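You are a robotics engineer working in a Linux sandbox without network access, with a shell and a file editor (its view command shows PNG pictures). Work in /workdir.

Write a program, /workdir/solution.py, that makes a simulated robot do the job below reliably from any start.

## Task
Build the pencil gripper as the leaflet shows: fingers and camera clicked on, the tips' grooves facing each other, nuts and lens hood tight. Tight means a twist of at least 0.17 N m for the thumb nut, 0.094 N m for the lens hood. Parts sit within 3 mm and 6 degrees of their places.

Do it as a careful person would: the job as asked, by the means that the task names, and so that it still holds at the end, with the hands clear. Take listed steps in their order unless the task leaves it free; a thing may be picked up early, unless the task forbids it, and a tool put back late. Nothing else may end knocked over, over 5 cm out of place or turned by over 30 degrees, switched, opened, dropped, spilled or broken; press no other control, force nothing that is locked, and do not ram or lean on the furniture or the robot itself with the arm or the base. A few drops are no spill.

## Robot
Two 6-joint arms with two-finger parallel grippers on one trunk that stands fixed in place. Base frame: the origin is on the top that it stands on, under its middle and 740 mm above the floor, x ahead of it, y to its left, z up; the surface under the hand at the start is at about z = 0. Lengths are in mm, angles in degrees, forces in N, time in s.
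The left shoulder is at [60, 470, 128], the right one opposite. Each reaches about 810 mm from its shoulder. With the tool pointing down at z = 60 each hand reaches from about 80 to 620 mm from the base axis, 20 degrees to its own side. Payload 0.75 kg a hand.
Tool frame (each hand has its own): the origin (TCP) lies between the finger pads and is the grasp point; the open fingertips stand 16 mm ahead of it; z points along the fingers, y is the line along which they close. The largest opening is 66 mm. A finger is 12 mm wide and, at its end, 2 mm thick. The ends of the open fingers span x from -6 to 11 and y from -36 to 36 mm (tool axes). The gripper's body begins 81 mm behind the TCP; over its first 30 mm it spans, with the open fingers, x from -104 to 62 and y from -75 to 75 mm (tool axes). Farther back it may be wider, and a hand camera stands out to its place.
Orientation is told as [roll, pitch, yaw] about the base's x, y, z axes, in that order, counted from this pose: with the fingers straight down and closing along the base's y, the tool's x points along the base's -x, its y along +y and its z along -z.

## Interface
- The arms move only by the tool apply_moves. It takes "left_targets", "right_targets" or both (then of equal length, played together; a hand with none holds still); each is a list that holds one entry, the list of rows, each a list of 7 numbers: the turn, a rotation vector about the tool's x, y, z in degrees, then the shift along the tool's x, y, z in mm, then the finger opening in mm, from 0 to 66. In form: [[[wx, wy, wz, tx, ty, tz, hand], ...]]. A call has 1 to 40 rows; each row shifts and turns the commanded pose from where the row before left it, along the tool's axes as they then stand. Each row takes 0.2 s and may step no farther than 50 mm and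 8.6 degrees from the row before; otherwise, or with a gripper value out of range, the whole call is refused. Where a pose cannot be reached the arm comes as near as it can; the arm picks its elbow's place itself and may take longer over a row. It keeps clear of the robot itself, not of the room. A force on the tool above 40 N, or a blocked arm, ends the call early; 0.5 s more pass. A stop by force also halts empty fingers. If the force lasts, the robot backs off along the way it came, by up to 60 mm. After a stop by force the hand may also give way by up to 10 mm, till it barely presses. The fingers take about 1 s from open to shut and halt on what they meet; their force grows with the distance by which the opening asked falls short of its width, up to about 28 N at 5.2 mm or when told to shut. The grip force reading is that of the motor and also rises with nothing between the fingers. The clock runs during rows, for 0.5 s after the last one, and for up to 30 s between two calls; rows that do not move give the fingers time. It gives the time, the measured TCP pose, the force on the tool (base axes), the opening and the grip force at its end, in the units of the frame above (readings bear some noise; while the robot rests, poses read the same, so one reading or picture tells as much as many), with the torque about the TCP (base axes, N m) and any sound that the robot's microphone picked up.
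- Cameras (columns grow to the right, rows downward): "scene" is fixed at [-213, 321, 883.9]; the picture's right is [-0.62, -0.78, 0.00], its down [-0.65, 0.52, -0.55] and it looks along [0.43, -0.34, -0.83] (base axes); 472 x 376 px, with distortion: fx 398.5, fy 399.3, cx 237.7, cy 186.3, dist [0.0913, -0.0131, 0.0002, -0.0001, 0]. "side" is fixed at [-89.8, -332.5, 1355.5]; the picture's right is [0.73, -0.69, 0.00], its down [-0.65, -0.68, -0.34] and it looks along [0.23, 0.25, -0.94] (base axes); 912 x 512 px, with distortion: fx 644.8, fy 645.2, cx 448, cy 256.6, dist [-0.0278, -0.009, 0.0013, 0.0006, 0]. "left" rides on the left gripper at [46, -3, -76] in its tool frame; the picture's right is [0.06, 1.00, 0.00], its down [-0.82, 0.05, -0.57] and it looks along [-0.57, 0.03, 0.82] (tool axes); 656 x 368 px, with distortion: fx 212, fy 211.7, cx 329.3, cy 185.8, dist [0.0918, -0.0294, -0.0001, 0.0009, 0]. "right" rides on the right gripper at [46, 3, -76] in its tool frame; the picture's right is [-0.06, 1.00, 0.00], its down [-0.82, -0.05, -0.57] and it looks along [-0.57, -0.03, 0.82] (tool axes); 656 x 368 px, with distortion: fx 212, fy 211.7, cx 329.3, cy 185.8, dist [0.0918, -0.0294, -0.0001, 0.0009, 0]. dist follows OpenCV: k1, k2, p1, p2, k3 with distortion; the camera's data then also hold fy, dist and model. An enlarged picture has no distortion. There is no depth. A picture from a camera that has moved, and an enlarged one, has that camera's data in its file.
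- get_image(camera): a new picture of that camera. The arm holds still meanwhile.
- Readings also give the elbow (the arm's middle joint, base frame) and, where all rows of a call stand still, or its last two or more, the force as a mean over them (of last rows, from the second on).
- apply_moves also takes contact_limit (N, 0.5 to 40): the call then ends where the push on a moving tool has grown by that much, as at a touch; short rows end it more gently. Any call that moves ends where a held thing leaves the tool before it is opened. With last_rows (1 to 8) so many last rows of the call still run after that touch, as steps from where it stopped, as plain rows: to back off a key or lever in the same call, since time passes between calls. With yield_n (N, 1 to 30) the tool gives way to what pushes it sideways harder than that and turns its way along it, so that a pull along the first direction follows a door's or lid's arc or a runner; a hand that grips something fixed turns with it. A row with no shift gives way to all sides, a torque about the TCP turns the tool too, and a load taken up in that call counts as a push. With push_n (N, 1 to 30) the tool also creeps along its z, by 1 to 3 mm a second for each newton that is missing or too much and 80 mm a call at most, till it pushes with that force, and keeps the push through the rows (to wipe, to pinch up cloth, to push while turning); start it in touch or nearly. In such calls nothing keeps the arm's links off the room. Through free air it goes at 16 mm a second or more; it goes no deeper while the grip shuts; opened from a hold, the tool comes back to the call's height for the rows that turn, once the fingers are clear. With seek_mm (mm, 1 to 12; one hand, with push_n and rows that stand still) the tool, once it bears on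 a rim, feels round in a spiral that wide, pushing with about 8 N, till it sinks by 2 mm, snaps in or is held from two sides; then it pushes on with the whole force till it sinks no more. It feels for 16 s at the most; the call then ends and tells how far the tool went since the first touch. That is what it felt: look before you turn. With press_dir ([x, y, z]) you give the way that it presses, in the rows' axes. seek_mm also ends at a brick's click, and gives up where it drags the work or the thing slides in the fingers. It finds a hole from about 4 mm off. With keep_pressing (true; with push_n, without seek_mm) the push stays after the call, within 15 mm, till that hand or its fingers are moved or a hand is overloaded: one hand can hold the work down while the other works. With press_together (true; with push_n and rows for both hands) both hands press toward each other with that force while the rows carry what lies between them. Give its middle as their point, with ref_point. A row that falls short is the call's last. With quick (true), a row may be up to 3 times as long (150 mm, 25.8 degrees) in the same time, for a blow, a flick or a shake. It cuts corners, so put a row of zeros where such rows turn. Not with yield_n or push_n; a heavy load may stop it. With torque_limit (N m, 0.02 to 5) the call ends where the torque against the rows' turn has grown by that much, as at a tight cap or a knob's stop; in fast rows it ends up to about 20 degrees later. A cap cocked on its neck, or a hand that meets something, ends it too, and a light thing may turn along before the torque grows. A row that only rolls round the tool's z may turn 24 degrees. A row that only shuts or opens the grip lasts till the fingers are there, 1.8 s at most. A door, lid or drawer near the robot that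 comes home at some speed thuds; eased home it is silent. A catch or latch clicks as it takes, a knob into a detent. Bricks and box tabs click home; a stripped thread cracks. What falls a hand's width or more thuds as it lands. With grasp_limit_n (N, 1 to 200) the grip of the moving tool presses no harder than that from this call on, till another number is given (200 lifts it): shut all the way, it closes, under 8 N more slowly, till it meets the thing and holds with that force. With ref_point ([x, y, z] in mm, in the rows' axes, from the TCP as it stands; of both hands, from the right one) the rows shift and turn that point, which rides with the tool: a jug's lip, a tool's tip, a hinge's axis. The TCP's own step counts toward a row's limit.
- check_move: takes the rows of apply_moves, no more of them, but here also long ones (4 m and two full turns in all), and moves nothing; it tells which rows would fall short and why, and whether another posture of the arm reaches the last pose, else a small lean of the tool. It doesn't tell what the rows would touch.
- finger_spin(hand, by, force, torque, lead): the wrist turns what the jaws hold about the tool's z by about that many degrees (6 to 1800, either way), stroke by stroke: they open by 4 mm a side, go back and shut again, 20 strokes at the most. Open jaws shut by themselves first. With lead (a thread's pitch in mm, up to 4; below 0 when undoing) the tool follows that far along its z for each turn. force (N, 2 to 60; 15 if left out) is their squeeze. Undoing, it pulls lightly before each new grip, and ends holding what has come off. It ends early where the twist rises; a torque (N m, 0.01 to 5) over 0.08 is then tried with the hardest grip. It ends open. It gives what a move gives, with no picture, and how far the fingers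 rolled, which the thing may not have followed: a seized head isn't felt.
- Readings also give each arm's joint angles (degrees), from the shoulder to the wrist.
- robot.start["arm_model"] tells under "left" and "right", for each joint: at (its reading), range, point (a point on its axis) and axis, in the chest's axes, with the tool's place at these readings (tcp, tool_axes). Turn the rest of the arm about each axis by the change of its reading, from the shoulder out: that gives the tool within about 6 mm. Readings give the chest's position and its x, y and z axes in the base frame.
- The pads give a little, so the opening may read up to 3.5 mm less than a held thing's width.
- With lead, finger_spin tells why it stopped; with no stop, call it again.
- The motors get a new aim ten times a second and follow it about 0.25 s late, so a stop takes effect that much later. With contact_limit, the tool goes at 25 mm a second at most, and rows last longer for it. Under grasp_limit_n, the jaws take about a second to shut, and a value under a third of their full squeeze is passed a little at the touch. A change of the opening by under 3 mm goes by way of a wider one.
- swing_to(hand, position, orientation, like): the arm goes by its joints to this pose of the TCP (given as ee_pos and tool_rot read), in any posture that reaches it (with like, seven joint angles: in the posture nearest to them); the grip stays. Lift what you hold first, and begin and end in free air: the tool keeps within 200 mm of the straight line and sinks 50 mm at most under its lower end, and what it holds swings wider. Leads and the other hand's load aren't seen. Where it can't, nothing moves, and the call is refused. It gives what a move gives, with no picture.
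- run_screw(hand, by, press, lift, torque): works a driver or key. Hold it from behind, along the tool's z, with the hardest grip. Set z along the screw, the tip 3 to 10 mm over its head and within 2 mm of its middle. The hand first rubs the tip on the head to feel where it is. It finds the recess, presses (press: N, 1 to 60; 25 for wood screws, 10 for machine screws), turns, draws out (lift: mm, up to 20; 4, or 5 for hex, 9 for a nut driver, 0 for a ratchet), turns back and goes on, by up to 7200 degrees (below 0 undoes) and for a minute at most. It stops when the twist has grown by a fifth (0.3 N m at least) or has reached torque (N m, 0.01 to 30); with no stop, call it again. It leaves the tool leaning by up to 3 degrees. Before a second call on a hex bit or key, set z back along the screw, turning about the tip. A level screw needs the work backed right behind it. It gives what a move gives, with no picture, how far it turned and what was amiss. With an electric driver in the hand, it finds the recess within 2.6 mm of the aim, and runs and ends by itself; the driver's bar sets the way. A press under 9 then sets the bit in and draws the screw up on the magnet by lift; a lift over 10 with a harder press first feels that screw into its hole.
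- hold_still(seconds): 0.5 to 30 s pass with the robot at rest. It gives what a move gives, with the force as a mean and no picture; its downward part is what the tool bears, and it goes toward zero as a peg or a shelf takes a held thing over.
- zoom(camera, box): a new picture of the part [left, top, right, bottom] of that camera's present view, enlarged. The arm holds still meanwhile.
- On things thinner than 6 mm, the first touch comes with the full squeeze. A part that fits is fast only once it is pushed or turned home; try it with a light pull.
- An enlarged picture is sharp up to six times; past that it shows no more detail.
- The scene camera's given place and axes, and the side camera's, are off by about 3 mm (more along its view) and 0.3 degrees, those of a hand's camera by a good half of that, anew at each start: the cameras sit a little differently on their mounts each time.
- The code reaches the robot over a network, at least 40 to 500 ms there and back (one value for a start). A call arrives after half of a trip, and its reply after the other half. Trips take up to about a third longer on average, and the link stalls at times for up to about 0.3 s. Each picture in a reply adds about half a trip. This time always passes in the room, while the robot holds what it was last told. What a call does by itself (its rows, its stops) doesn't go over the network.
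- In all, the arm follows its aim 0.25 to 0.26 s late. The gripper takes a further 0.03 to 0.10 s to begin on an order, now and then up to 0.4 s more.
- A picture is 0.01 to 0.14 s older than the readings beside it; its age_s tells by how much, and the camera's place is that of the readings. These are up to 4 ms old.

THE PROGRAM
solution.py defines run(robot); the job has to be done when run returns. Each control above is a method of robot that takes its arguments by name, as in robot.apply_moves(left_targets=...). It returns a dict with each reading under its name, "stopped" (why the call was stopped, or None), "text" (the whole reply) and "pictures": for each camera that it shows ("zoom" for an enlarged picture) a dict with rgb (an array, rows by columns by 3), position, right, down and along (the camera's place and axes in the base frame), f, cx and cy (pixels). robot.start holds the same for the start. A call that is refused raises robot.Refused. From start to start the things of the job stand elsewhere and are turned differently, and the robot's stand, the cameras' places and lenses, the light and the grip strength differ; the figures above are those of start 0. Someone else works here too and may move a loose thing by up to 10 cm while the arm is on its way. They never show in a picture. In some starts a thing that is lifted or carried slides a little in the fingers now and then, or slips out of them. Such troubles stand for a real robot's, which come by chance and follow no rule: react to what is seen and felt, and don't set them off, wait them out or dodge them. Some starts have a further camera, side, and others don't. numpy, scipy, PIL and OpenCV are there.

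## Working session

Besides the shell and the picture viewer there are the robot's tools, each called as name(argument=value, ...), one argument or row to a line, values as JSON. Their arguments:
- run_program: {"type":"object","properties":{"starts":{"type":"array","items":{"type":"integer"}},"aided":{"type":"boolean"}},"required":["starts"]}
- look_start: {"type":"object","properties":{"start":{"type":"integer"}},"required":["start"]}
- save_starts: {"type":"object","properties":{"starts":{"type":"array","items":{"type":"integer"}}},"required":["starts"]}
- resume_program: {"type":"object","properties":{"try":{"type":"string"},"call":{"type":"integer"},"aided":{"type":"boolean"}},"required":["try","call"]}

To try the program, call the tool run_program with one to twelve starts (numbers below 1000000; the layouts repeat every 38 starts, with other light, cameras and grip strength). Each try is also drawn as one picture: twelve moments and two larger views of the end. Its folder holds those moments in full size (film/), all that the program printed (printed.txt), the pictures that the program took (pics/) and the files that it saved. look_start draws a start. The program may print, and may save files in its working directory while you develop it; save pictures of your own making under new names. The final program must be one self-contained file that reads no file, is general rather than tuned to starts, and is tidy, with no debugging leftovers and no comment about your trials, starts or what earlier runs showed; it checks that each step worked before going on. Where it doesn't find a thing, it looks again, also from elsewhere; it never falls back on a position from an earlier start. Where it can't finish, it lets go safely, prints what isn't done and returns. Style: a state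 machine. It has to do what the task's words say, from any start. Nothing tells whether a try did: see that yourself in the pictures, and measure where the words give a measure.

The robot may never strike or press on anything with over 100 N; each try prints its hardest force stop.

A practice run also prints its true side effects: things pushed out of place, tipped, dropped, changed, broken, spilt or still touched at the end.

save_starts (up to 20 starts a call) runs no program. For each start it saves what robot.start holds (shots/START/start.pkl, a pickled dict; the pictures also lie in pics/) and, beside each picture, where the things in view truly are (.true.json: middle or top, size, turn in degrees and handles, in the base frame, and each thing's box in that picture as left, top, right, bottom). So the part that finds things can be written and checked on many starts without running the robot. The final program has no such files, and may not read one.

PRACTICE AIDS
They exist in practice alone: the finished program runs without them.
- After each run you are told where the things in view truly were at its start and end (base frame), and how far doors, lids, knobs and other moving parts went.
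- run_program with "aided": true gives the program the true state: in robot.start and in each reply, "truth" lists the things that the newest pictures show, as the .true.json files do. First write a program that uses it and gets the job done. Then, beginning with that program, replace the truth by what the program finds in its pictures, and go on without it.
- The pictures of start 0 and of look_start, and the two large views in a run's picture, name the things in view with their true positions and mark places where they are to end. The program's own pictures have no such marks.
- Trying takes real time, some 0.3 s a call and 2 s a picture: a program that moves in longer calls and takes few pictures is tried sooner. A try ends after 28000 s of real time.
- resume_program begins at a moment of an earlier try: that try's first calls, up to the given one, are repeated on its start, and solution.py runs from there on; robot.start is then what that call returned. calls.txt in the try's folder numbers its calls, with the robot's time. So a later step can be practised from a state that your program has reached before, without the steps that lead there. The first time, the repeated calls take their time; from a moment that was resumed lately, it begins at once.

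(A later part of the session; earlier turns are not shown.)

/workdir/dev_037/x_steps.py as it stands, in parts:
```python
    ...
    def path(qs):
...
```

run_program(
  starts=[131,137,138,139,140,141,142,143,144,145,147,149],
)

```text
start 131: the program ran to its end; ended at 2262 s after 1180 calls; force stops 0; side effects: none; picture: runs/038_start131/film.png
truly, at the start (base frame, mm): gripper motor middle [366.0, 160.0, 28.0], turned -82.0 degrees; driver board middle [414.0, 304.0, 18.0], turned -92.0 degrees; light ring middle [153.0, 340.0, 4.0], turned 159.0 degrees; motor shell middle [123.0, 141.0, 12.0], turned 166.0 degrees; jaw guide middle [215.0, 462.0, 8.0], turned 85.0 degrees; pinion middle [292.0, -61.0, 5.0], turned 162.0 degrees; slotted cover middle [292.0, 240.0, 15.0], turned -84.0 degrees; ball bearing middle [307.0, -236.0, 5.0], turned -180.0 degrees; toothed jaw middle [373.0, -200.0, 17.0], turned -20.0 degrees; grooved tip middle [437.0, 45.0, 15.0], turned -6.0 degrees; toothed jaw middle [124.0, -166.0, 17.0], turned -15.0 degrees; grooved tip middle [51.0, -312.0, 15.0], turned 32.0 degrees; camera post middle [464.0, -368.0, 25.0], turned 108.0 degrees; thumb nut middle [374.0, -297.0, 12.0], turned -58.0 degrees; gripper finger middle [164.0, -9.0, 26.0], turned -14.0 degrees; thumb nut middle [384.0, -129.0, 12.0], turned 164.0 degrees
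truly, at the end (base frame, mm): gripper motor middle [270.0, 50.0, 56.0], turned -90.0 degrees; light ring middle [270.0, 50.0, 32.0], turned -90.0 degrees; motor shell middle [270.0, 50.0, 48.0], turned 90.0 degrees; jaw guide middle [270.0, 50.0, 68.0], turned 90.0 degrees; pinion middle [270.0, 50.0, 70.0], turned 150.0 degrees; slotted cover middle [270.0, 50.0, 79.0], turned -90.0 degrees; ball bearing middle [270.0, 50.0, 79.0], turned 3.0 degrees; toothed jaw middle [288.0, 50.0, 82.0], turned -90.0 degrees; grooved tip middle [271.0, 66.0, 138.0], turned -92.0 degrees; toothed jaw middle [253.0, 50.0, 82.0], turned 89.0 degrees; grooved tip middle [270.0, 34.0, 138.0], turned 89.0 degrees; camera post middle [318.0, 50.0, 53.0], turned 89.0 degrees; thumb nut middle [270.0, 4.0, 94.0], turned 5.0 degrees; gripper finger middle [280.0, 66.0, 113.0], turned -90.0 degrees; thumb nut middle [270.0, 96.0, 94.0], turned 14.0 degrees; gripper finger middle [261.0, 34.0, 113.0], turned 89.0 degrees
the gripper is built

start 137: the program ran to its end; ended at 2114 s after 1147 calls; force stops 0; side effects: none; picture: runs/038_start137/film.png
truly, at the start (base frame, mm): gripper motor middle [397.0, 89.0, 28.0], turned 53.0 degrees; driver board middle [380.0, 280.0, 18.0], turned -89.0 degrees; light ring middle [199.0, 314.0, 4.0], turned -80.0 degrees; motor shell middle [37.0, 178.0, 12.0], turned 43.0 degrees; jaw guide middle [292.0, 252.0, 8.0], turned -80.0 degrees; pinion middle [460.0, -127.0, 5.0], turned -60.0 degrees; slotted cover middle [348.0, 414.0, 15.0], turned -104.0 degrees; ball bearing middle [273.0, -61.0, 5.0], turned -162.0 degrees; toothed jaw middle [206.0, -232.0, 17.0], turned 130.0 degrees; grooved tip middle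 [410.0, 32.0, 15.0], turned -37.0 degrees; toothed jaw middle [22.0, -136.0, 17.0], turned 108.0 degrees; grooved tip middle [230.0, -24.0, 15.0], turned -125.0 degrees; camera post middle [376.0, -269.0, 25.0], turned 109.0 degrees; thumb nut middle [317.0, -199.0, 12.0], turned 73.0 degrees; gripper finger middle [233.0, -98.0, 26.0], turned -97.0 degrees; thumb nut middle [109.0, -43.0, 12.0], turned 56.0 degrees
truly, at the end (base frame, mm): gripper motor middle [270.0, 100.0, 56.0], turned 0.0 degrees; driver board middle [270.0, 73.0, 41.0], turned -90.0 degrees; light ring middle [270.0, 100.0, 32.0], turned -90.0 degrees; motor shell middle [270.0, 99.0, 48.0], turned 90.0 degrees; jaw guide middle [270.0, 100.0, 68.0], turned -90.0 degrees; pinion middle [270.0, 101.0, 70.0], turned -57.0 degrees; slotted cover middle [270.0, 100.0, 79.0], turned 90.0 degrees; ball bearing middle [270.0, 100.0, 79.0], turned 150.0 degrees; toothed jaw middle [253.0, 100.0, 82.0], turned 90.0 degrees; grooved tip middle [269.0, 84.0, 138.0], turned 88.0 degrees; toothed jaw middle [287.0, 101.0, 82.0], turned -90.0 degrees; grooved tip middle [270.0, 117.0, 138.0], turned -89.0 degrees; camera post middle [318.0, 100.0, 53.0], turned 87.0 degrees; thumb nut middle [270.0, 54.0, 94.0], turned 84.0 degrees; gripper finger middle [280.0, 117.0, 113.0], turned -90.0 degrees; thumb nut middle [270.0, 146.0, 94.0], turned -23.0 degrees
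the gripper is built

start 138: the program ran to its end; ended at 2020 s after 1060 calls; force stops 0; side effects: none; picture: runs/038_start138/film.png
truly, at the start (base frame, mm): gripper motor middle [379.0, -193.0, 28.0], turned 97.0 degrees; driver board middle [454.0, 153.0, 18.0], turned -101.0 degrees; light ring middle [18.0, 319.0, 4.0], turned -33.0 degrees; motor shell middle [277.0, 210.0, 12.0], turned 66.0 degrees; jaw guide middle [61.0, 107.0, 8.0], turned 90.0 degrees; pinion middle [384.0, -16.0, 5.0], turned 156.0 degrees; slotted cover middle [284.0, 349.0, 15.0], turned -80.0 degrees; ball bearing middle [417.0, 79.0, 5.0], turned -67.0 degrees; toothed jaw middle [24.0, -141.0, 17.0], turned -112.0 degrees; grooved tip middle [200.0, -184.0, 15.0], turned 0.0 degrees; toothed jaw middle [141.0, -140.0, 17.0], turned -168.0 degrees; grooved tip middle [408.0, 37.0, 15.0], turned 169.0 degrees; camera post middle [297.0, -233.0, 25.0], turned -79.0 degrees; thumb nut middle [234.0, -133.0, 12.0], turned 36.0 degrees; gripper finger middle [147.0, 55.0, 26.0], turned -67.0 degrees; thumb nut middle [372.0, 153.0, 12.0], turned -104.0 degrees
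truly, at the end (base frame, mm): gripper motor middle [270.0, 49.0, 56.0], turned 0.0 degrees; driver board middle [270.0, 23.0, 41.0], turned -90.0 degrees; light ring middle [270.0, 50.0, 32.0], turned -90.0 degrees; motor shell middle [271.0, 50.0, 48.0], turned 90.0 degrees; jaw guide middle [270.0, 50.0, 68.0], turned 90.0 degrees; pinion middle [270.0, 50.0, 70.0], turned 149.0 degrees; slotted cover middle [270.0, 49.0, 79.0], turned -90.0 degrees; ball bearing middle [270.0, 50.0, 79.0], turned -94.0 degrees; toothed jaw middle [287.0, 50.0, 82.0], turned -90.0 degrees; grooved tip middle [270.0, 33.0, 138.0], turned 87.0 degrees; toothed jaw middle [253.0, 50.0, 82.0], turned 89.0 degrees; grooved tip middle [270.0, 66.0, 138.0], turned -90.0 degrees; camera post middle [318.0, 50.0, 53.0], turned -93.0 degrees; thumb nut middle [270.0, 4.0, 94.0], turned -62.0 degrees; gripper finger middle [280.0, 66.0, 113.0], turned -90.0 degrees; thumb nut middle [270.0, 96.0, 94.0], turned -142.0 degrees
the motor is not where it was
the gripper is built

start 139: the program ran to its end; ended at 2063 s after 1054 calls; force stops 0; side effects: none; picture: runs/038_start139/film.png
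truly, at the start (base frame, mm): gripper motor middle [53.0, 281.0, 28.0], turned -9.0 degrees; driver board middle [411.0, 309.0, 18.0], turned -93.0 degrees; light ring middle [256.0, 262.0, 4.0], turned 82.0 degrees; motor shell middle [409.0, 195.0, 12.0], turned 131.0 degrees; jaw guide middle [267.0, 427.0, 8.0], turned -80.0 degrees; pinion middle [441.0, 67.0, 5.0], turned -147.0 degrees; slotted cover middle [410.0, 412.0, 15.0], turned -67.0 degrees; ball bearing middle [523.0, 179.0, 5.0], turned 7.0 degrees; toothed jaw middle [391.0, -172.0, 17.0], turned 2.0 degrees; grooved tip middle [450.0, -78.0, 15.0], turned -42.0 degrees; toothed jaw middle [334.0, -225.0, 17.0], turned 170.0 degrees; grooved tip middle [79.0, 22.0, 15.0], turned -127.0 degrees; camera post middle [290.0, -282.0, 25.0], turned -170.0 degrees; thumb nut middle [144.0, 179.0, 12.0], turned -43.0 degrees; gripper finger middle [151.0, -129.0, 26.0], turned -57.0 degrees; thumb nut middle [358.0, -37.0, 12.0], turned -1.0 degrees
truly, at the end (base frame, mm): gripper motor middle [320.0, 100.0, 56.0], turned 0.0 degrees; driver board middle [320.0, 73.0, 41.0], turned -90.0 degrees; light ring middle [320.0, 99.0, 32.0], turned 90.0 degrees; motor shell middle [320.0, 100.0, 48.0], turned 90.0 degrees; jaw guide middle [320.0, 100.0, 68.0], turned -90.0 degrees; pinion middle [320.0, 100.0, 70.0], turned -4.0 degrees; slotted cover middle [320.0, 100.0, 79.0], turned -90.0 degrees; ball bearing middle [320.0, 100.0, 79.0], turned -177.0 degrees; toothed jaw middle [338.0, 99.0, 82.0], turned -90.0 degrees; grooved tip middle [320.0, 85.0, 138.0], turned 89.0 degrees; toothed jaw middle [304.0, 101.0, 82.0], turned 89.0 degrees; grooved tip middle [321.0, 115.0, 138.0], turned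 -92.0 degrees; camera post middle [368.0, 100.0, 53.0], turned 179.0 degrees; thumb nut middle [320.0, 146.0, 94.0], turned -49.0 degrees; gripper finger middle [330.0, 115.0, 113.0], turned -91.0 degrees; thumb nut middle [320.0, 54.0, 94.0], turned 85.0 degrees
the gripper is built

start 140: the program ran to its end; ended at 2285 s after 1090 calls; force stops 0; side effects: none; picture: runs/038_start140/film.png
truly, at the start (base frame, mm): gripper motor middle [440.0, 51.0, 28.0], turned 172.0 degrees; driver board middle [406.0, 130.0, 18.0], turned -119.0 degrees; light ring middle [174.0, 100.0, 4.0], turned -36.0 degrees; motor shell middle [291.0, 146.0, 12.0], turned -100.0 degrees; jaw guide middle [126.0, 304.0, 8.0], turned -43.0 degrees; pinion middle [155.0, -44.0, 5.0], turned -38.0 degrees; slotted cover middle [345.0, 294.0, 15.0], turned -64.0 degrees; ball bearing middle [257.0, -161.0, 5.0], turned -45.0 degrees; toothed jaw middle [347.0, -430.0, 17.0], turned -37.0 degrees; grooved tip middle [377.0, -93.0, 15.0], turned 70.0 degrees; toothed jaw middle [406.0, -174.0, 17.0], turned 167.0 degrees; grooved tip middle [441.0, -228.0, 15.0], turned 75.0 degrees; camera post middle [327.0, -238.0, 25.0], turned -51.0 degrees; thumb nut middle [400.0, -32.0, 12.0], turned 153.0 degrees; gripper finger middle [394.0, -243.0, 26.0], turned -29.0 degrees; thumb nut middle [447.0, -49.0, 12.0], turned 167.0 degrees
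truly, at the end (base frame, mm): gripper motor middle [270.0, -50.0, 56.0], turned 90.0 degrees; driver board middle [270.0, -79.0, 41.0], turned 90.0 degrees; light ring middle [270.0, -50.0, 32.0], turned 91.0 degrees; motor shell middle [270.0, -50.0, 48.0], turned 90.0 degrees; jaw guide middle [270.0, -50.0, 68.0], turned 90.0 degrees; pinion middle [270.0, -50.0, 70.0], turned -57.0 degrees; slotted cover middle [270.0, -50.0, 79.0], turned 90.0 degrees; ball bearing middle [270.0, -50.0, 79.0], turned -48.0 degrees; toothed jaw middle [287.0, -49.0, 82.0], turned -90.0 degrees; grooved tip middle [270.0, -34.0, 138.0], turned -90.0 degrees; toothed jaw middle [253.0, -50.0, 82.0], turned 89.0 degrees; grooved tip middle [270.0, -66.0, 138.0], turned 89.0 degrees; camera post middle [318.0, -50.0, 53.0], turned 87.0 degrees; thumb nut middle [270.0, -4.0, 94.0], turned -1.0 degrees; gripper finger middle [279.0, -33.0, 113.0], turned -90.0 degrees; thumb nut middle [270.0, -96.0, 94.0], turned -8.0 degrees
a part has left the hand
the gripper is built

start 141: the program ran to its end; ended at 1925 s after 1101 calls; force stops 0; side effects: none; picture: runs/038_start141/film.png
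truly, at the start (base frame, mm): gripper motor middle [281.0, 268.0, 28.0], turned 114.0 degrees; driver board middle [423.0, 210.0, 18.0], turned -78.0 degrees; light ring middle [196.0, 172.0, 4.0], turned 172.0 degrees; motor shell middle [462.0, 135.0, 12.0], turned -174.0 degrees; jaw guide middle [226.0, 453.0, 8.0], turned -86.0 degrees; pinion middle [89.0, 114.0, 5.0], turned 97.0 degrees; slotted cover middle [339.0, 365.0, 15.0], turned -82.0 degrees; ball bearing middle [201.0, -49.0, 5.0], turned -100.0 degrees; toothed jaw middle [218.0, -195.0, 17.0], turned -48.0 degrees; grooved tip middle [484.0, -46.0, 15.0], turned 45.0 degrees; toothed jaw middle [224.0, -120.0, 17.0], turned -155.0 degrees; grooved tip middle [185.0, 62.0, 15.0], turned 175.0 degrees; camera post middle [251.0, 20.0, 25.0], turned 52.0 degrees; thumb nut middle [412.0, -81.0, 12.0], turned -14.0 degrees; gripper finger middle [423.0, -260.0, 26.0], turned 148.0 degrees; thumb nut middle [540.0, -227.0, 12.0], turned -107.0 degrees
truly, at the end (base frame, mm): gripper motor middle [320.0, 50.0, 56.0], turned 90.0 degrees; light ring middle [320.0, 50.0, 32.0], turned 90.0 degrees; motor shell middle [320.0, 50.0, 48.0], turned 90.0 degrees; jaw guide middle [320.0, 50.0, 68.0], turned 90.0 degrees; pinion middle [321.0, 50.0, 70.0], turned 119.0 degrees; slotted cover middle [320.0, 50.0, 79.0], turned -90.0 degrees; ball bearing middle [320.0, 50.0, 79.0], turned -19.0 degrees; toothed jaw middle [303.0, 51.0, 82.0], turned 90.0 degrees; grooved tip middle [320.0, 35.0, 138.0], turned 90.0 degrees; toothed jaw middle [337.0, 49.0, 82.0], turned -90.0 degrees; grooved tip middle [320.0, 65.0, 138.0], turned -92.0 degrees; camera post middle [368.0, 50.0, 53.0], turned -92.0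 degrees; thumb nut middle [320.0, 96.0, 94.0], turned 9.0 degrees; gripper finger middle [311.0, 35.0, 113.0], turned 90.0 degrees; thumb nut middle [320.0, 4.0, 94.0], turned 5.0 degrees; gripper finger middle [330.0, 65.0, 113.0], turned -90.0 degrees
the lens hood is not where it was
the gripper is built

start 142: the program ran to its end; ended at 1958 s after 1134 calls; force stops 0; side effects: none; picture: runs/038_start142/film.png
truly, at the start (base frame, mm): gripper motor middle [428.0, 160.0, 28.0], turned -76.0 degrees; driver board middle [336.0, 248.0, 18.0], turned -101.0 degrees; light ring middle [197.0, 249.0, 4.0], turned 25.0 degrees; motor shell middle [158.0, 121.0, 12.0], turned 97.0 degrees; jaw guide middle [236.0, 379.0, 8.0], turned -11.0 degrees; pinion middle [472.0, -227.0, 5.0], turned 164.0 degrees; slotted cover middle [359.0, 368.0, 15.0], turned -81.0 degrees; ball bearing middle [195.0, -13.0, 5.0], turned 150.0 degrees; toothed jaw middle [181.0, 30.0, 17.0], turned 16.0 degrees; grooved tip middle [336.0, -227.0, 15.0], turned 4.0 degrees; toothed jaw middle [458.0, -350.0, 17.0], turned -66.0 degrees; grooved tip middle [174.0, -212.0, 15.0], turned 86.0 degrees; camera post middle [417.0, 112.0, 25.0], turned -90.0 degrees; thumb nut middle [625.0, -192.0, 12.0], turned 97.0 degrees; gripper finger middle [423.0, -20.0, 26.0], turned -70.0 degrees; thumb nut middle [578.0, -152.0, 12.0], turned 41.0 degrees
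truly, at the end (base frame, mm): gripper motor middle [320.0, 50.0, 56.0], turned -90.0 degrees; driver board middle [321.0, 22.0, 41.0], turned -90.0 degrees; light ring middle [320.0, 50.0, 32.0], turned -90.0 degrees; motor shell middle [320.0, 50.0, 48.0], turned 90.0 degrees; jaw guide middle [320.0, 50.0, 68.0], turned -90.0 degrees; pinion middle [320.0, 50.0, 70.0], turned -155.0 degrees; slotted cover middle [320.0, 50.0, 79.0], turned -90.0 degrees; ball bearing middle [320.0, 50.0, 79.0], turned 115.0 degrees; toothed jaw middle [337.0, 49.0, 82.0], turned -90.0 degrees; grooved tip middle [320.0, 34.0, 138.0], turned 90.0 degrees; toothed jaw middle [304.0, 51.0, 82.0], turned 89.0 degrees; grooved tip middle [320.0, 65.0, 138.0], turned -91.0 degrees; camera post middle [368.0, 50.0, 53.0], turned 178.0 degrees; thumb nut middle [320.0, 4.0, 94.0], turned 179.0 degrees; gripper finger middle [329.0, 65.0, 113.0], turned -90.0 degrees; thumb nut middle [320.0, 96.0, 94.0], turned -142.0 degrees
the gripper is built

start 143: the program ran to its end; ended at 2234 s after 1063 calls; force stops 0; side effects: none; picture: runs/038_start143/film.png
truly, at the start (base frame, mm): gripper motor middle [366.0, 258.0, 28.0], turned -57.0 degrees; driver board middle [454.0, 138.0, 18.0], turned -120.0 degrees; light ring middle [124.0, 97.0, 4.0], turned -65.0 degrees; motor shell middle [265.0, 135.0, 12.0], turned -92.0 degrees; jaw guide middle [187.0, 365.0, 8.0], turned -102.0 degrees; pinion middle [378.0, 71.0, 5.0], turned 103.0 degrees; slotted cover middle [285.0, 276.0, 15.0], turned -90.0 degrees; ball bearing middle [387.0, -175.0, 5.0], turned 158.0 degrees; toothed jaw middle [225.0, -279.0, 17.0], turned 117.0 degrees; grooved tip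 middle [464.0, -376.0, 15.0], turned 153.0 degrees; toothed jaw middle [72.0, -85.0, 17.0], turned 18.0 degrees; grooved tip middle [471.0, -169.0, 15.0], turned 85.0 degrees; camera post middle [520.0, -357.0, 25.0], turned 7.0 degrees; thumb nut middle [211.0, -22.0, 12.0], turned -136.0 degrees; gripper finger middle [429.0, -39.0, 26.0], turned 28.0 degrees; thumb nut middle [148.0, -32.0, 12.0], turned 51.0 degrees
truly, at the end (base frame, mm): gripper motor middle [270.0, -51.0, 56.0], turned 90.0 degrees; driver board middle [270.0, -78.0, 41.0], turned 90.0 degrees; light ring middle [270.0, -50.0, 32.0], turned -90.0 degrees; motor shell middle [270.0, -50.0, 48.0], turned 90.0 degrees; jaw guide middle [270.0, -50.0, 68.0], turned 90.0 degrees; pinion middle [270.0, -51.0, 70.0], turned -151.0 degrees; slotted cover middle [270.0, -50.0, 79.0], turned 90.0 degrees; ball bearing middle [270.0, -51.0, 79.0], turned -167.0 degrees; toothed jaw middle [287.0, -51.0, 82.0], turned -90.0 degrees; grooved tip middle [270.0, -34.0, 138.0], turned -90.0 degrees; toothed jaw middle [253.0, -50.0, 82.0], turned 89.0 degrees; grooved tip middle [269.0, -66.0, 138.0], turned 89.0 degrees; camera post middle [318.0, -50.0, 53.0], turned -179.0 degrees; thumb nut middle [270.0, -96.0, 94.0], turned 99.0 degrees; gripper finger middle [279.0, -35.0, 113.0], turned -90.0 degrees; thumb nut middle [270.0, -4.0, 94.0], turned 0.0 degrees
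the gripper is built

start 144: the program ran to its end; ended at 2528 s after 1147 calls; force stops 0; side effects: none; picture: runs/038_start144/film.png
truly, at the start (base frame, mm): gripper motor middle [588.0, 185.0, 28.0], turned -119.0 degrees; driver board middle [475.0, 170.0, 18.0], turned -60.0 degrees; light ring middle [262.0, 144.0, 4.0], turned -96.0 degrees; motor shell middle [262.0, 315.0, 12.0], turned -73.0 degrees; jaw guide middle [211.0, -16.0, 8.0], turned 85.0 degrees; pinion middle [406.0, 60.0, 5.0], turned -90.0 degrees; slotted cover middle [402.0, 283.0, 15.0], turned -59.0 degrees; ball bearing middle [296.0, -232.0, 5.0], turned -60.0 degrees; toothed jaw middle [458.0, -196.0, 17.0], turned -112.0 degrees; grooved tip middle [87.0, -199.0, 15.0], turned 140.0 degrees; toothed jaw middle [294.0, -368.0, 17.0], turned 3.0 degrees; grooved tip middle [78.0, -286.0, 15.0], turned 161.0 degrees; camera post middle [281.0, -314.0, 25.0], turned 5.0 degrees; thumb nut middle [451.0, -9.0, 12.0], turned 99.0 degrees; gripper finger middle [515.0, -337.0, 26.0], turned 126.0 degrees; thumb nut middle [426.0, -83.0, 12.0], turned -98.0 degrees
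truly, at the end (base frame, mm): gripper motor middle [320.0, -50.0, 56.0], turned 180.0 degrees; driver board middle [320.0, -77.0, 41.0], turned -90.0 degrees; light ring middle [320.0, -50.0, 32.0], turned -90.0 degrees; motor shell middle [320.0, -50.0, 48.0], turned 90.0 degrees; jaw guide middle [321.0, -50.0, 68.0], turned 90.0 degrees; pinion middle [321.0, -50.0, 70.0], turned -96.0 degrees; slotted cover middle [320.0, -50.0, 79.0], turned 90.0 degrees; ball bearing middle [320.0, -50.0, 79.0], turned -61.0 degrees; toothed jaw middle [338.0, -50.0, 82.0], turned -90.0 degrees; grooved tip middle [320.0, -34.0, 138.0], turned -90.0 degrees; toothed jaw middle [304.0, -49.0, 82.0], turned 89.0 degrees; grooved tip middle [320.0, -65.0, 138.0], turned 89.0 degrees; camera post middle [368.0, -50.0, 53.0], turned 179.0 degrees; thumb nut middle [320.0, -96.0, 94.0], turned 91.0 degrees; gripper finger middle [311.0, -65.0, 113.0], turned 89.0 degrees; thumb nut middle [320.0, -4.0, 94.0], turned 44.0 degrees
the toothed jaw is not where it was
the ball bearing is not where it was
the gripper is built

start 145: the program ran to its end; ended at 1827 s after 1037 calls; force stops 0; side effects: none; picture: runs/038_start145/film.png
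truly, at the start (base frame, mm): gripper motor middle [400.0, 293.0, 28.0], turned 171.0 degrees; driver board middle [426.0, 195.0, 18.0], turned -110.0 degrees; light ring middle [162.0, 103.0, 4.0], turned -163.0 degrees; motor shell middle [377.0, 85.0, 12.0], turned 175.0 degrees; jaw guide middle [112.0, 330.0, 8.0], turned 119.0 degrees; pinion middle [384.0, -191.0, 5.0], turned -134.0 degrees; slotted cover middle [264.0, 277.0, 15.0], turned -121.0 degrees; ball bearing middle [249.0, -343.0, 5.0], turned -157.0 degrees; toothed jaw middle [393.0, -104.0, 17.0], turned 64.0 degrees; grooved tip middle [385.0, 17.0, 15.0], turned 30.0 degrees; toothed jaw middle [163.0, -152.0, 17.0], turned -73.0 degrees; grooved tip middle [225.0, -211.0, 15.0], turned -93.0 degrees; camera post middle [267.0, 66.0, 25.0], turned 40.0 degrees; thumb nut middle [273.0, -276.0, 12.0], turned 132.0 degrees; gripper finger middle [116.0, -99.0, 26.0], turned -10.0 degrees; thumb nut middle [377.0, -352.0, 12.0], turned -178.0 degrees
truly, at the end (base frame, mm): gripper motor middle [270.0, -50.0, 56.0], turned -90.0 degrees; driver board middle [270.0, -78.0, 41.0], turned 90.0 degrees; light ring middle [270.0, -50.0, 32.0], turned -90.0 degrees; motor shell middle [270.0, -50.0, 48.0], turned 90.0 degrees; jaw guide middle [271.0, -50.0, 68.0], turned -90.0 degrees; pinion middle [271.0, -50.0, 70.0], turned -121.0 degrees; slotted cover middle [270.0, -50.0, 79.0], turned 90.0 degrees; ball bearing middle [270.0, -50.0, 79.0], turned -132.0 degrees; toothed jaw middle [254.0, -49.0, 82.0], turned 89.0 degrees; grooved tip middle [270.0, -66.0, 138.0], turned 89.0 degrees; toothed jaw middle [288.0, -50.0, 82.0], turned -90.0 degrees; grooved tip middle [270.0, -34.0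, 138.0], turned -92.0 degrees; camera post middle [318.0, -50.0, 53.0], turned 90.0 degrees; thumb nut middle [270.0, -96.0, 94.0], turned 118.0 degrees; gripper finger middle [280.0, -34.0, 113.0], turned -90.0 degrees; thumb nut middle [270.0, -4.0, 94.0], turned -156.0 degrees
the motor shell is not where it was
the gripper is built

start 147: the program ran to its end; ended at 1943 s after 1045 calls; force stops 0; side effects: none; picture: runs/038_start147/film.png
truly, at the start (base frame, mm): gripper motor middle [458.0, 201.0, 28.0], turned 129.0 degrees; driver board middle [420.0, 289.0, 18.0], turned -88.0 degrees; light ring middle [188.0, 246.0, 4.0], turned 50.0 degrees; motor shell middle [345.0, 248.0, 12.0], turned -90.0 degrees; jaw guide middle [232.0, 420.0, 8.0], turned -136.0 degrees; pinion middle [146.0, 104.0, 5.0], turned -173.0 degrees; slotted cover middle [384.0, 416.0, 15.0], turned -109.0 degrees; ball bearing middle [195.0, 77.0, 5.0], turned -34.0 degrees; toothed jaw middle [128.0, -330.0, 17.0], turned -96.0 degrees; grooved tip middle [336.0, 8.0, 15.0], turned -43.0 degrees; toothed jaw middle [476.0, -308.0, 17.0], turned 93.0 degrees; grooved tip middle [452.0, -58.0, 15.0], turned -31.0 degrees; camera post middle [228.0, 147.0, 25.0], turned 164.0 degrees; thumb nut middle [278.0, -38.0, 12.0], turned -10.0 degrees; gripper finger middle [287.0, -103.0, 26.0], turned -131.0 degrees; thumb nut middle [454.0, -170.0, 12.0], turned -176.0 degrees
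truly, at the end (base frame, mm): gripper motor middle [321.0, 100.0, 56.0], turned 90.0 degrees; driver board middle [320.0, 73.0, 41.0], turned -90.0 degrees; light ring middle [320.0, 99.0, 32.0], turned 90.0 degrees; motor shell middle [320.0, 100.0, 48.0], turned -90.0 degrees; jaw guide middle [320.0, 100.0, 68.0], turned 90.0 degrees; pinion middle [320.0, 100.0, 70.0], turned -147.0 degrees; slotted cover middle [320.0, 100.0, 79.0], turned 90.0 degrees; ball bearing middle [320.0, 100.0, 79.0], turned 33.0 degrees; toothed jaw middle [303.0, 100.0, 82.0], turned 89.0 degrees; grooved tip middle [320.0, 83.0, 138.0], turned 89.0 degrees; toothed jaw middle [337.0, 100.0, 82.0], turned -90.0 degrees; grooved tip middle [320.0, 116.0, 138.0], turned -92.0 degrees; camera post middle [368.0, 100.0, 53.0], turned 179.0 degrees; thumb nut middle [320.0, 146.0, 94.0], turned 113.0 degrees; gripper finger middle [310.0, 84.0, 113.0], turned 89.0 degrees; thumb nut middle [320.0, 54.0, 94.0], turned -172.0 degrees
the gripper is built

start 149: the program ran to its end; ended at 2146 s after 1130 calls; force stops 0; side effects: none; picture: runs/038_start149/film.png
truly, at the start (base frame, mm): gripper motor middle [436.0, -131.0, 28.0], turned -4.0 degrees; driver board middle [471.0, 251.0, 18.0], turned -65.0 degrees; light ring middle [162.0, 68.0, 4.0], turned 64.0 degrees; motor shell middle [163.0, 185.0, 12.0], turned 8.0 degrees; jaw guide middle [198.0, 344.0, 8.0], turned -121.0 degrees; pinion middle [82.0, -32.0, 5.0], turned -27.0 degrees; slotted cover middle [416.0, 359.0, 15.0], turned -89.0 degrees; ball bearing middle [450.0, 124.0, 5.0], turned 77.0 degrees; toothed jaw middle [199.0, -233.0, 17.0], turned 90.0 degrees; grooved tip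 middle [208.0, -28.0, 15.0], turned 166.0 degrees; toothed jaw middle [28.0, -149.0, 17.0], turned -144.0 degrees; grooved tip middle [352.0, -71.0, 15.0], turned -24.0 degrees; camera post middle [254.0, -176.0, 25.0], turned -119.0 degrees; thumb nut middle [279.0, 160.0, 12.0], turned 25.0 degrees; gripper finger middle [407.0, 68.0, 26.0], turned 178.0 degrees; thumb nut middle [183.0, -296.0, 12.0], turned -63.0 degrees
truly, at the end (base frame, mm): gripper motor middle [270.0, 50.0, 56.0], turned 0.0 degrees; driver board middle [270.0, 22.0, 41.0], turned -90.0 degrees; light ring middle [270.0, 49.0, 32.0], turned 90.0 degrees; motor shell middle [270.0, 50.0, 48.0], turned -90.0 degrees; jaw guide middle [270.0, 50.0, 68.0], turned -90.0 degrees; pinion middle [270.0, 51.0, 70.0], turned -93.0 degrees; slotted cover middle [270.0, 50.0, 79.0], turned -90.0 degrees; ball bearing middle [270.0, 50.0, 79.0], turned -1.0 degrees; toothed jaw middle [287.0, 51.0, 82.0], turned -89.0 degrees; grooved tip middle [270.0, 67.0, 138.0], turned -92.0 degrees; toothed jaw middle [253.0, 51.0, 82.0], turned 89.0 degrees; grooved tip middle [270.0, 35.0, 138.0], turned 86.0 degrees; camera post middle [318.0, 50.0, 53.0], turned 178.0 degrees; thumb nut middle [270.0, 96.0, 94.0], turned 1.0 degrees; gripper finger middle [279.0, 67.0, 113.0], turned -90.0 degrees; thumb nut middle [270.0, 4.0, 94.0], turned 35.0 degrees
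the gripper is built
```

```bash
cd /workdir; mkdir -p dev_038; cp dev/p_*.py dev_038/; cp solution.py dev_038/solution_clean.py; ls runs/038_start131 runs/038_start131/film; ls runs/038_start131/pics | wc -l; head -30 runs/038_start131/calls.txt | cut -c1-250; cat dev/an_tw.py
```

```text
runs/038_start131:
calls.txt
film
film.png
pics
printed.txt
solution.py

runs/038_start131/film:
00_0s.png
01_97s.png
02_158s.png
03_255s.png
04_353s.png
05_560s.png
06_778s.png
07_1141s.png
08_1340s.png
09_1652s.png
10_1931s.png
11_2262s.png
340
1 0.3 s zoom
2 2.5 s apply_moves
3 3.5 s swing_to
4 3.7 s zoom
5 5.4 s apply_moves
6 6.4 s swing_to
7 11.4 s apply_moves
8 12.4 s swing_to
9 14.5 s apply_moves
10 15.4 s swing_to
11 15.7 s zoom
12 16.1 s zoom
13 16.6 s zoom
14 36.3 s apply_moves
15 37.3 s swing_to
16 37.5 s zoom
17 37.9 s zoom
18 38.4 s zoom
19 52.5 s apply_moves
20 53.4 s swing_to
21 53.6 s zoom
22 54.0 s zoom
23 54.5 s zoom
24 72.5 s apply_moves
25 73.5 s swing_to
26 73.7 s zoom
27 74.1 s zoom
28 74.6 s zoom
29 83.6 s apply_moves
30 84.5 s swing_to
import sys,glob,re,os,numpy as np
for d in sorted(glob.glob('/workdir/runs/'+sys.argv[1])):
    st=None;out=[];mz=[]
    for l in open(d+'/trace.txt'):
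        m=re.match(r'\[(\d+)\] == (\w+) (\d+)',l)
        if m:
            if m[2]=='secure' and st[0]=='tighten': out.append('%d: idle %.2f end %s'%(st[1],np.median(idle or [0]),mz[-4:]))
            if m[2]=='start_thread': idle=[]
            st=(m[2],int(m[3]));mz=[]
        m=re.search(r'Mz (\S+) w',l)
        if m:
            mz.append(float(m[1]))
            if 'torque_limit' in l and 'stopped' not in l: idle.append(float(m[1]))
    print(os.path.basename(d),' | '.join(out))
```

View /workdir/runs/038_start131/film.png

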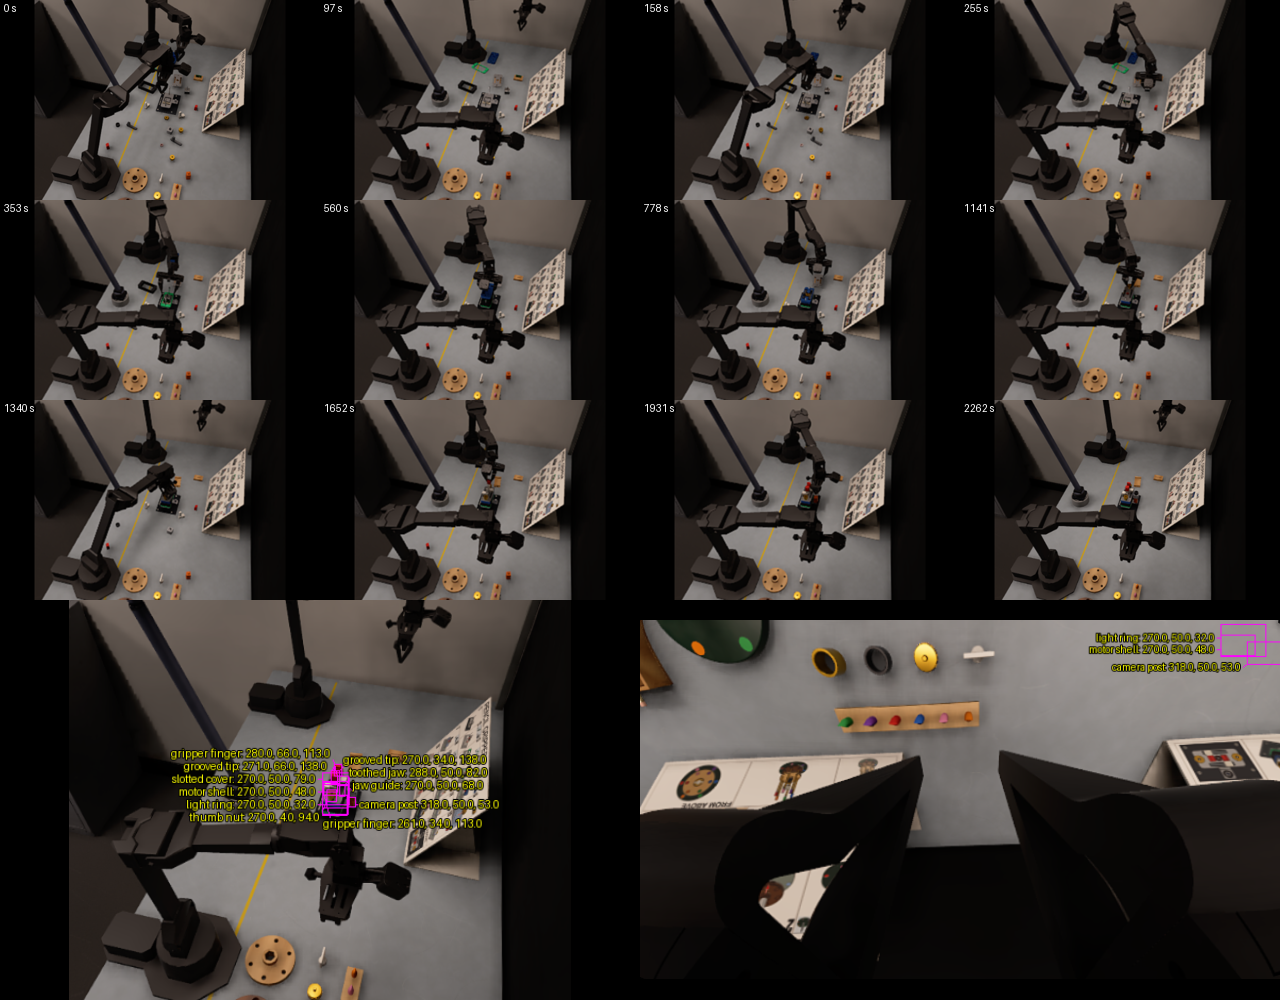

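```bash
cd /workdir; ls runs/038_start131/pics | sed -n '1,6p;330,340p'; cat > dev/last.py <<'E'
import sys,glob,os,cv2,numpy as np
ims=[]
for d in sorted(glob.glob('/workdir/runs/'+sys.argv[1])):
    f=sorted((x for x in glob.glob(d+'/pics/*') if x.endswith(('png','jpg'))),key=lambda x:int(os.path.basename(x).split('_')[0]))[-int(sys.argv[2])]
    im=cv2.resize(cv2.imread(f),(560,314));cv2.putText(im,d.split('_')[-1]+' '+os.path.basename(f),(4,16),0,.5,(0,255,255),1);ims.append(im)
while len(ims)%3: ims.append(ims[0]*0)
cv2.imwrite('/tmp/last.jpg',np.vstack([np.hstack(ims[i:i+3]) for i in range(0,len(ims),3)]))
E
python dev/last.py '038_*' 3
```

```text
000_left.json
000_left.png
000_right.json
000_right.png
000_scene.json
000_scene.png
956_zoom.png
966_zoom.json
966_zoom.png
974_zoom.json
974_zoom.png
977_left.json
977_left.png
983_zoom.json
983_zoom.png
994_zoom.json
994_zoom.png
```

View /tmp/last.jpg

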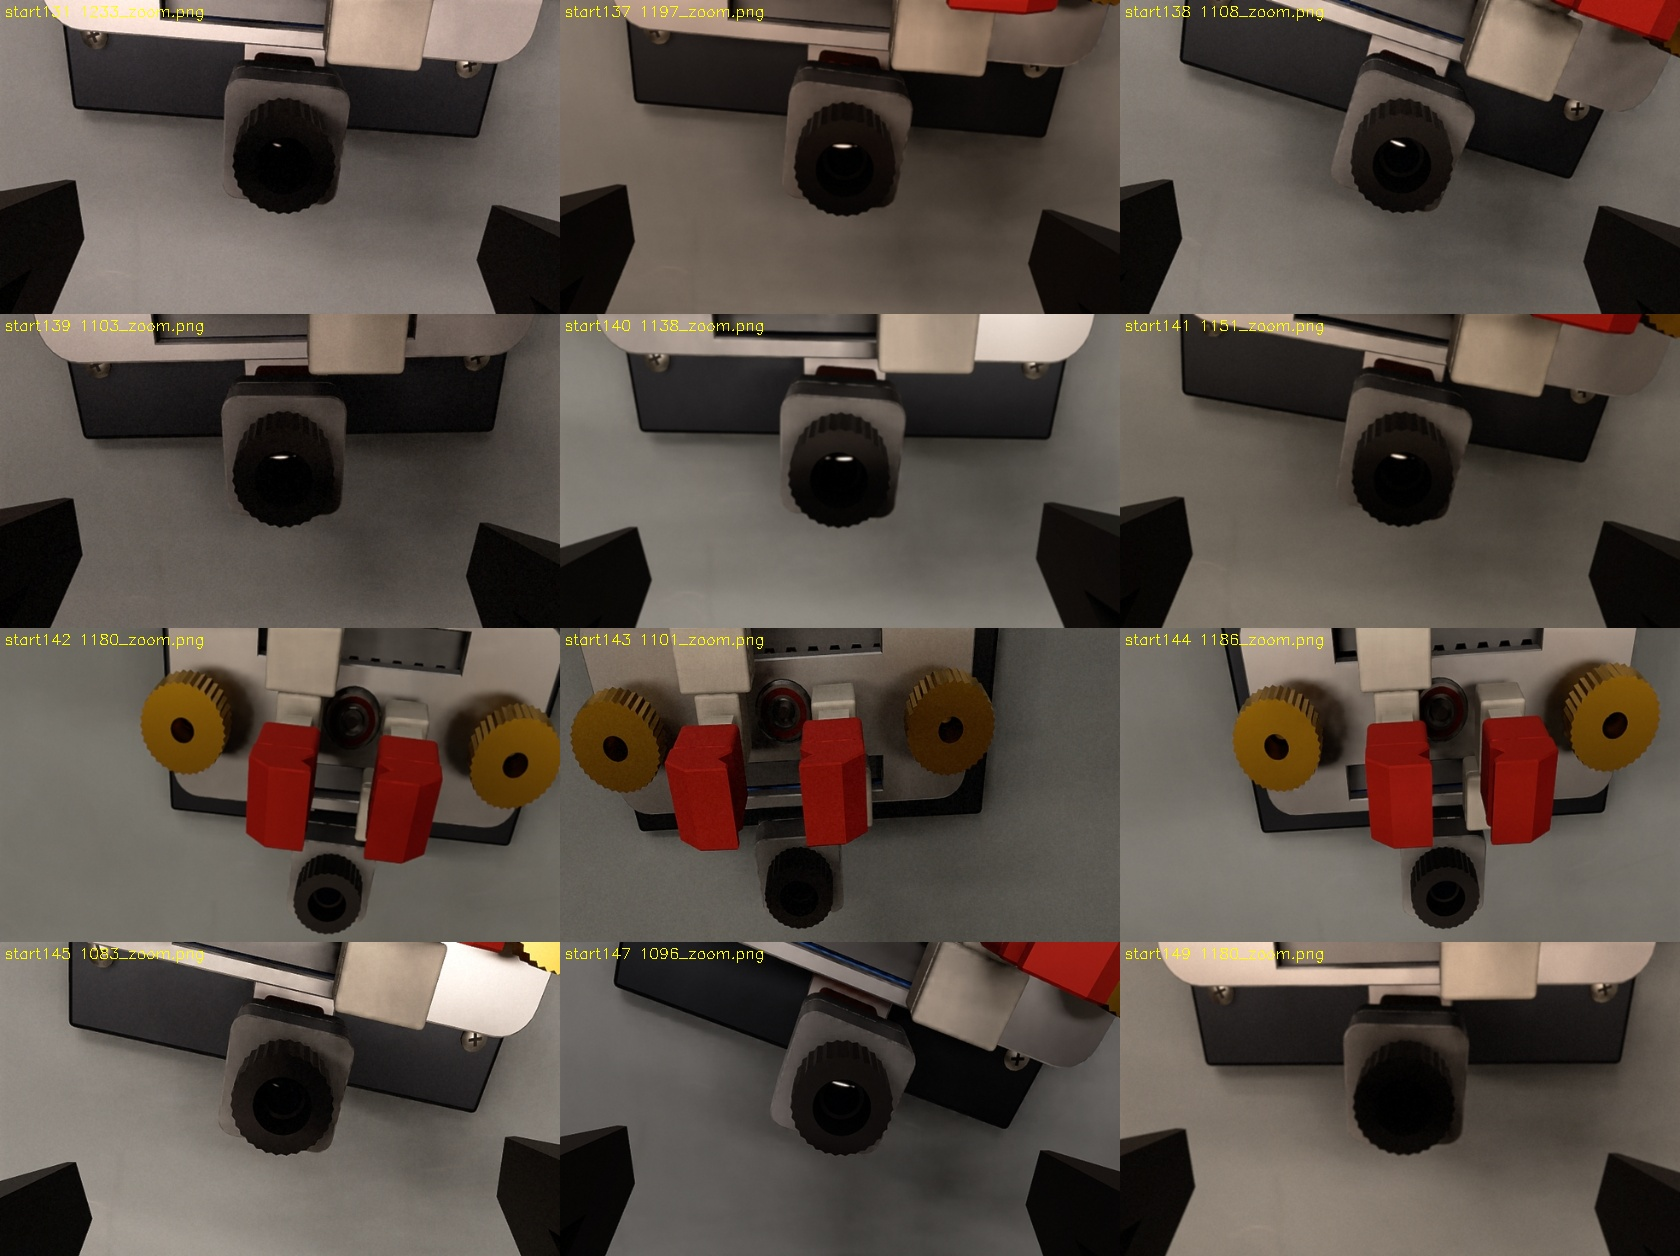

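```bash
cd /workdir; python dev/last.py '038_*' 1; cat > dev/brd.py <<'E'
import sys,glob,os,cv2,numpy as np
ims=[]
for d in sys.argv[1:]:
    fs=sorted((x for x in glob.glob('/workdir/runs/'+d+'/pics/*') if x.endswith(('png','jpg'))),key=lambda x:int(os.path.basename(x).split('_')[0]))
    for f in fs[48:66:2]:
        im=cv2.resize(cv2.imread(f),(520,292));cv2.putText(im,d.split('_')[-1]+' '+os.path.basename(f),(4,16),0,.5,(0,255,255),1);ims.append(im)
while len(ims)%3: ims.append(ims[0]*0)
cv2.imwrite('/tmp/brd.jpg',np.vstack([np.hstack(ims[i:i+3]) for i in range(0,len(ims),3)]))
E
python dev/brd.py 038_start131 038_start141
```

```text
(no output)
```

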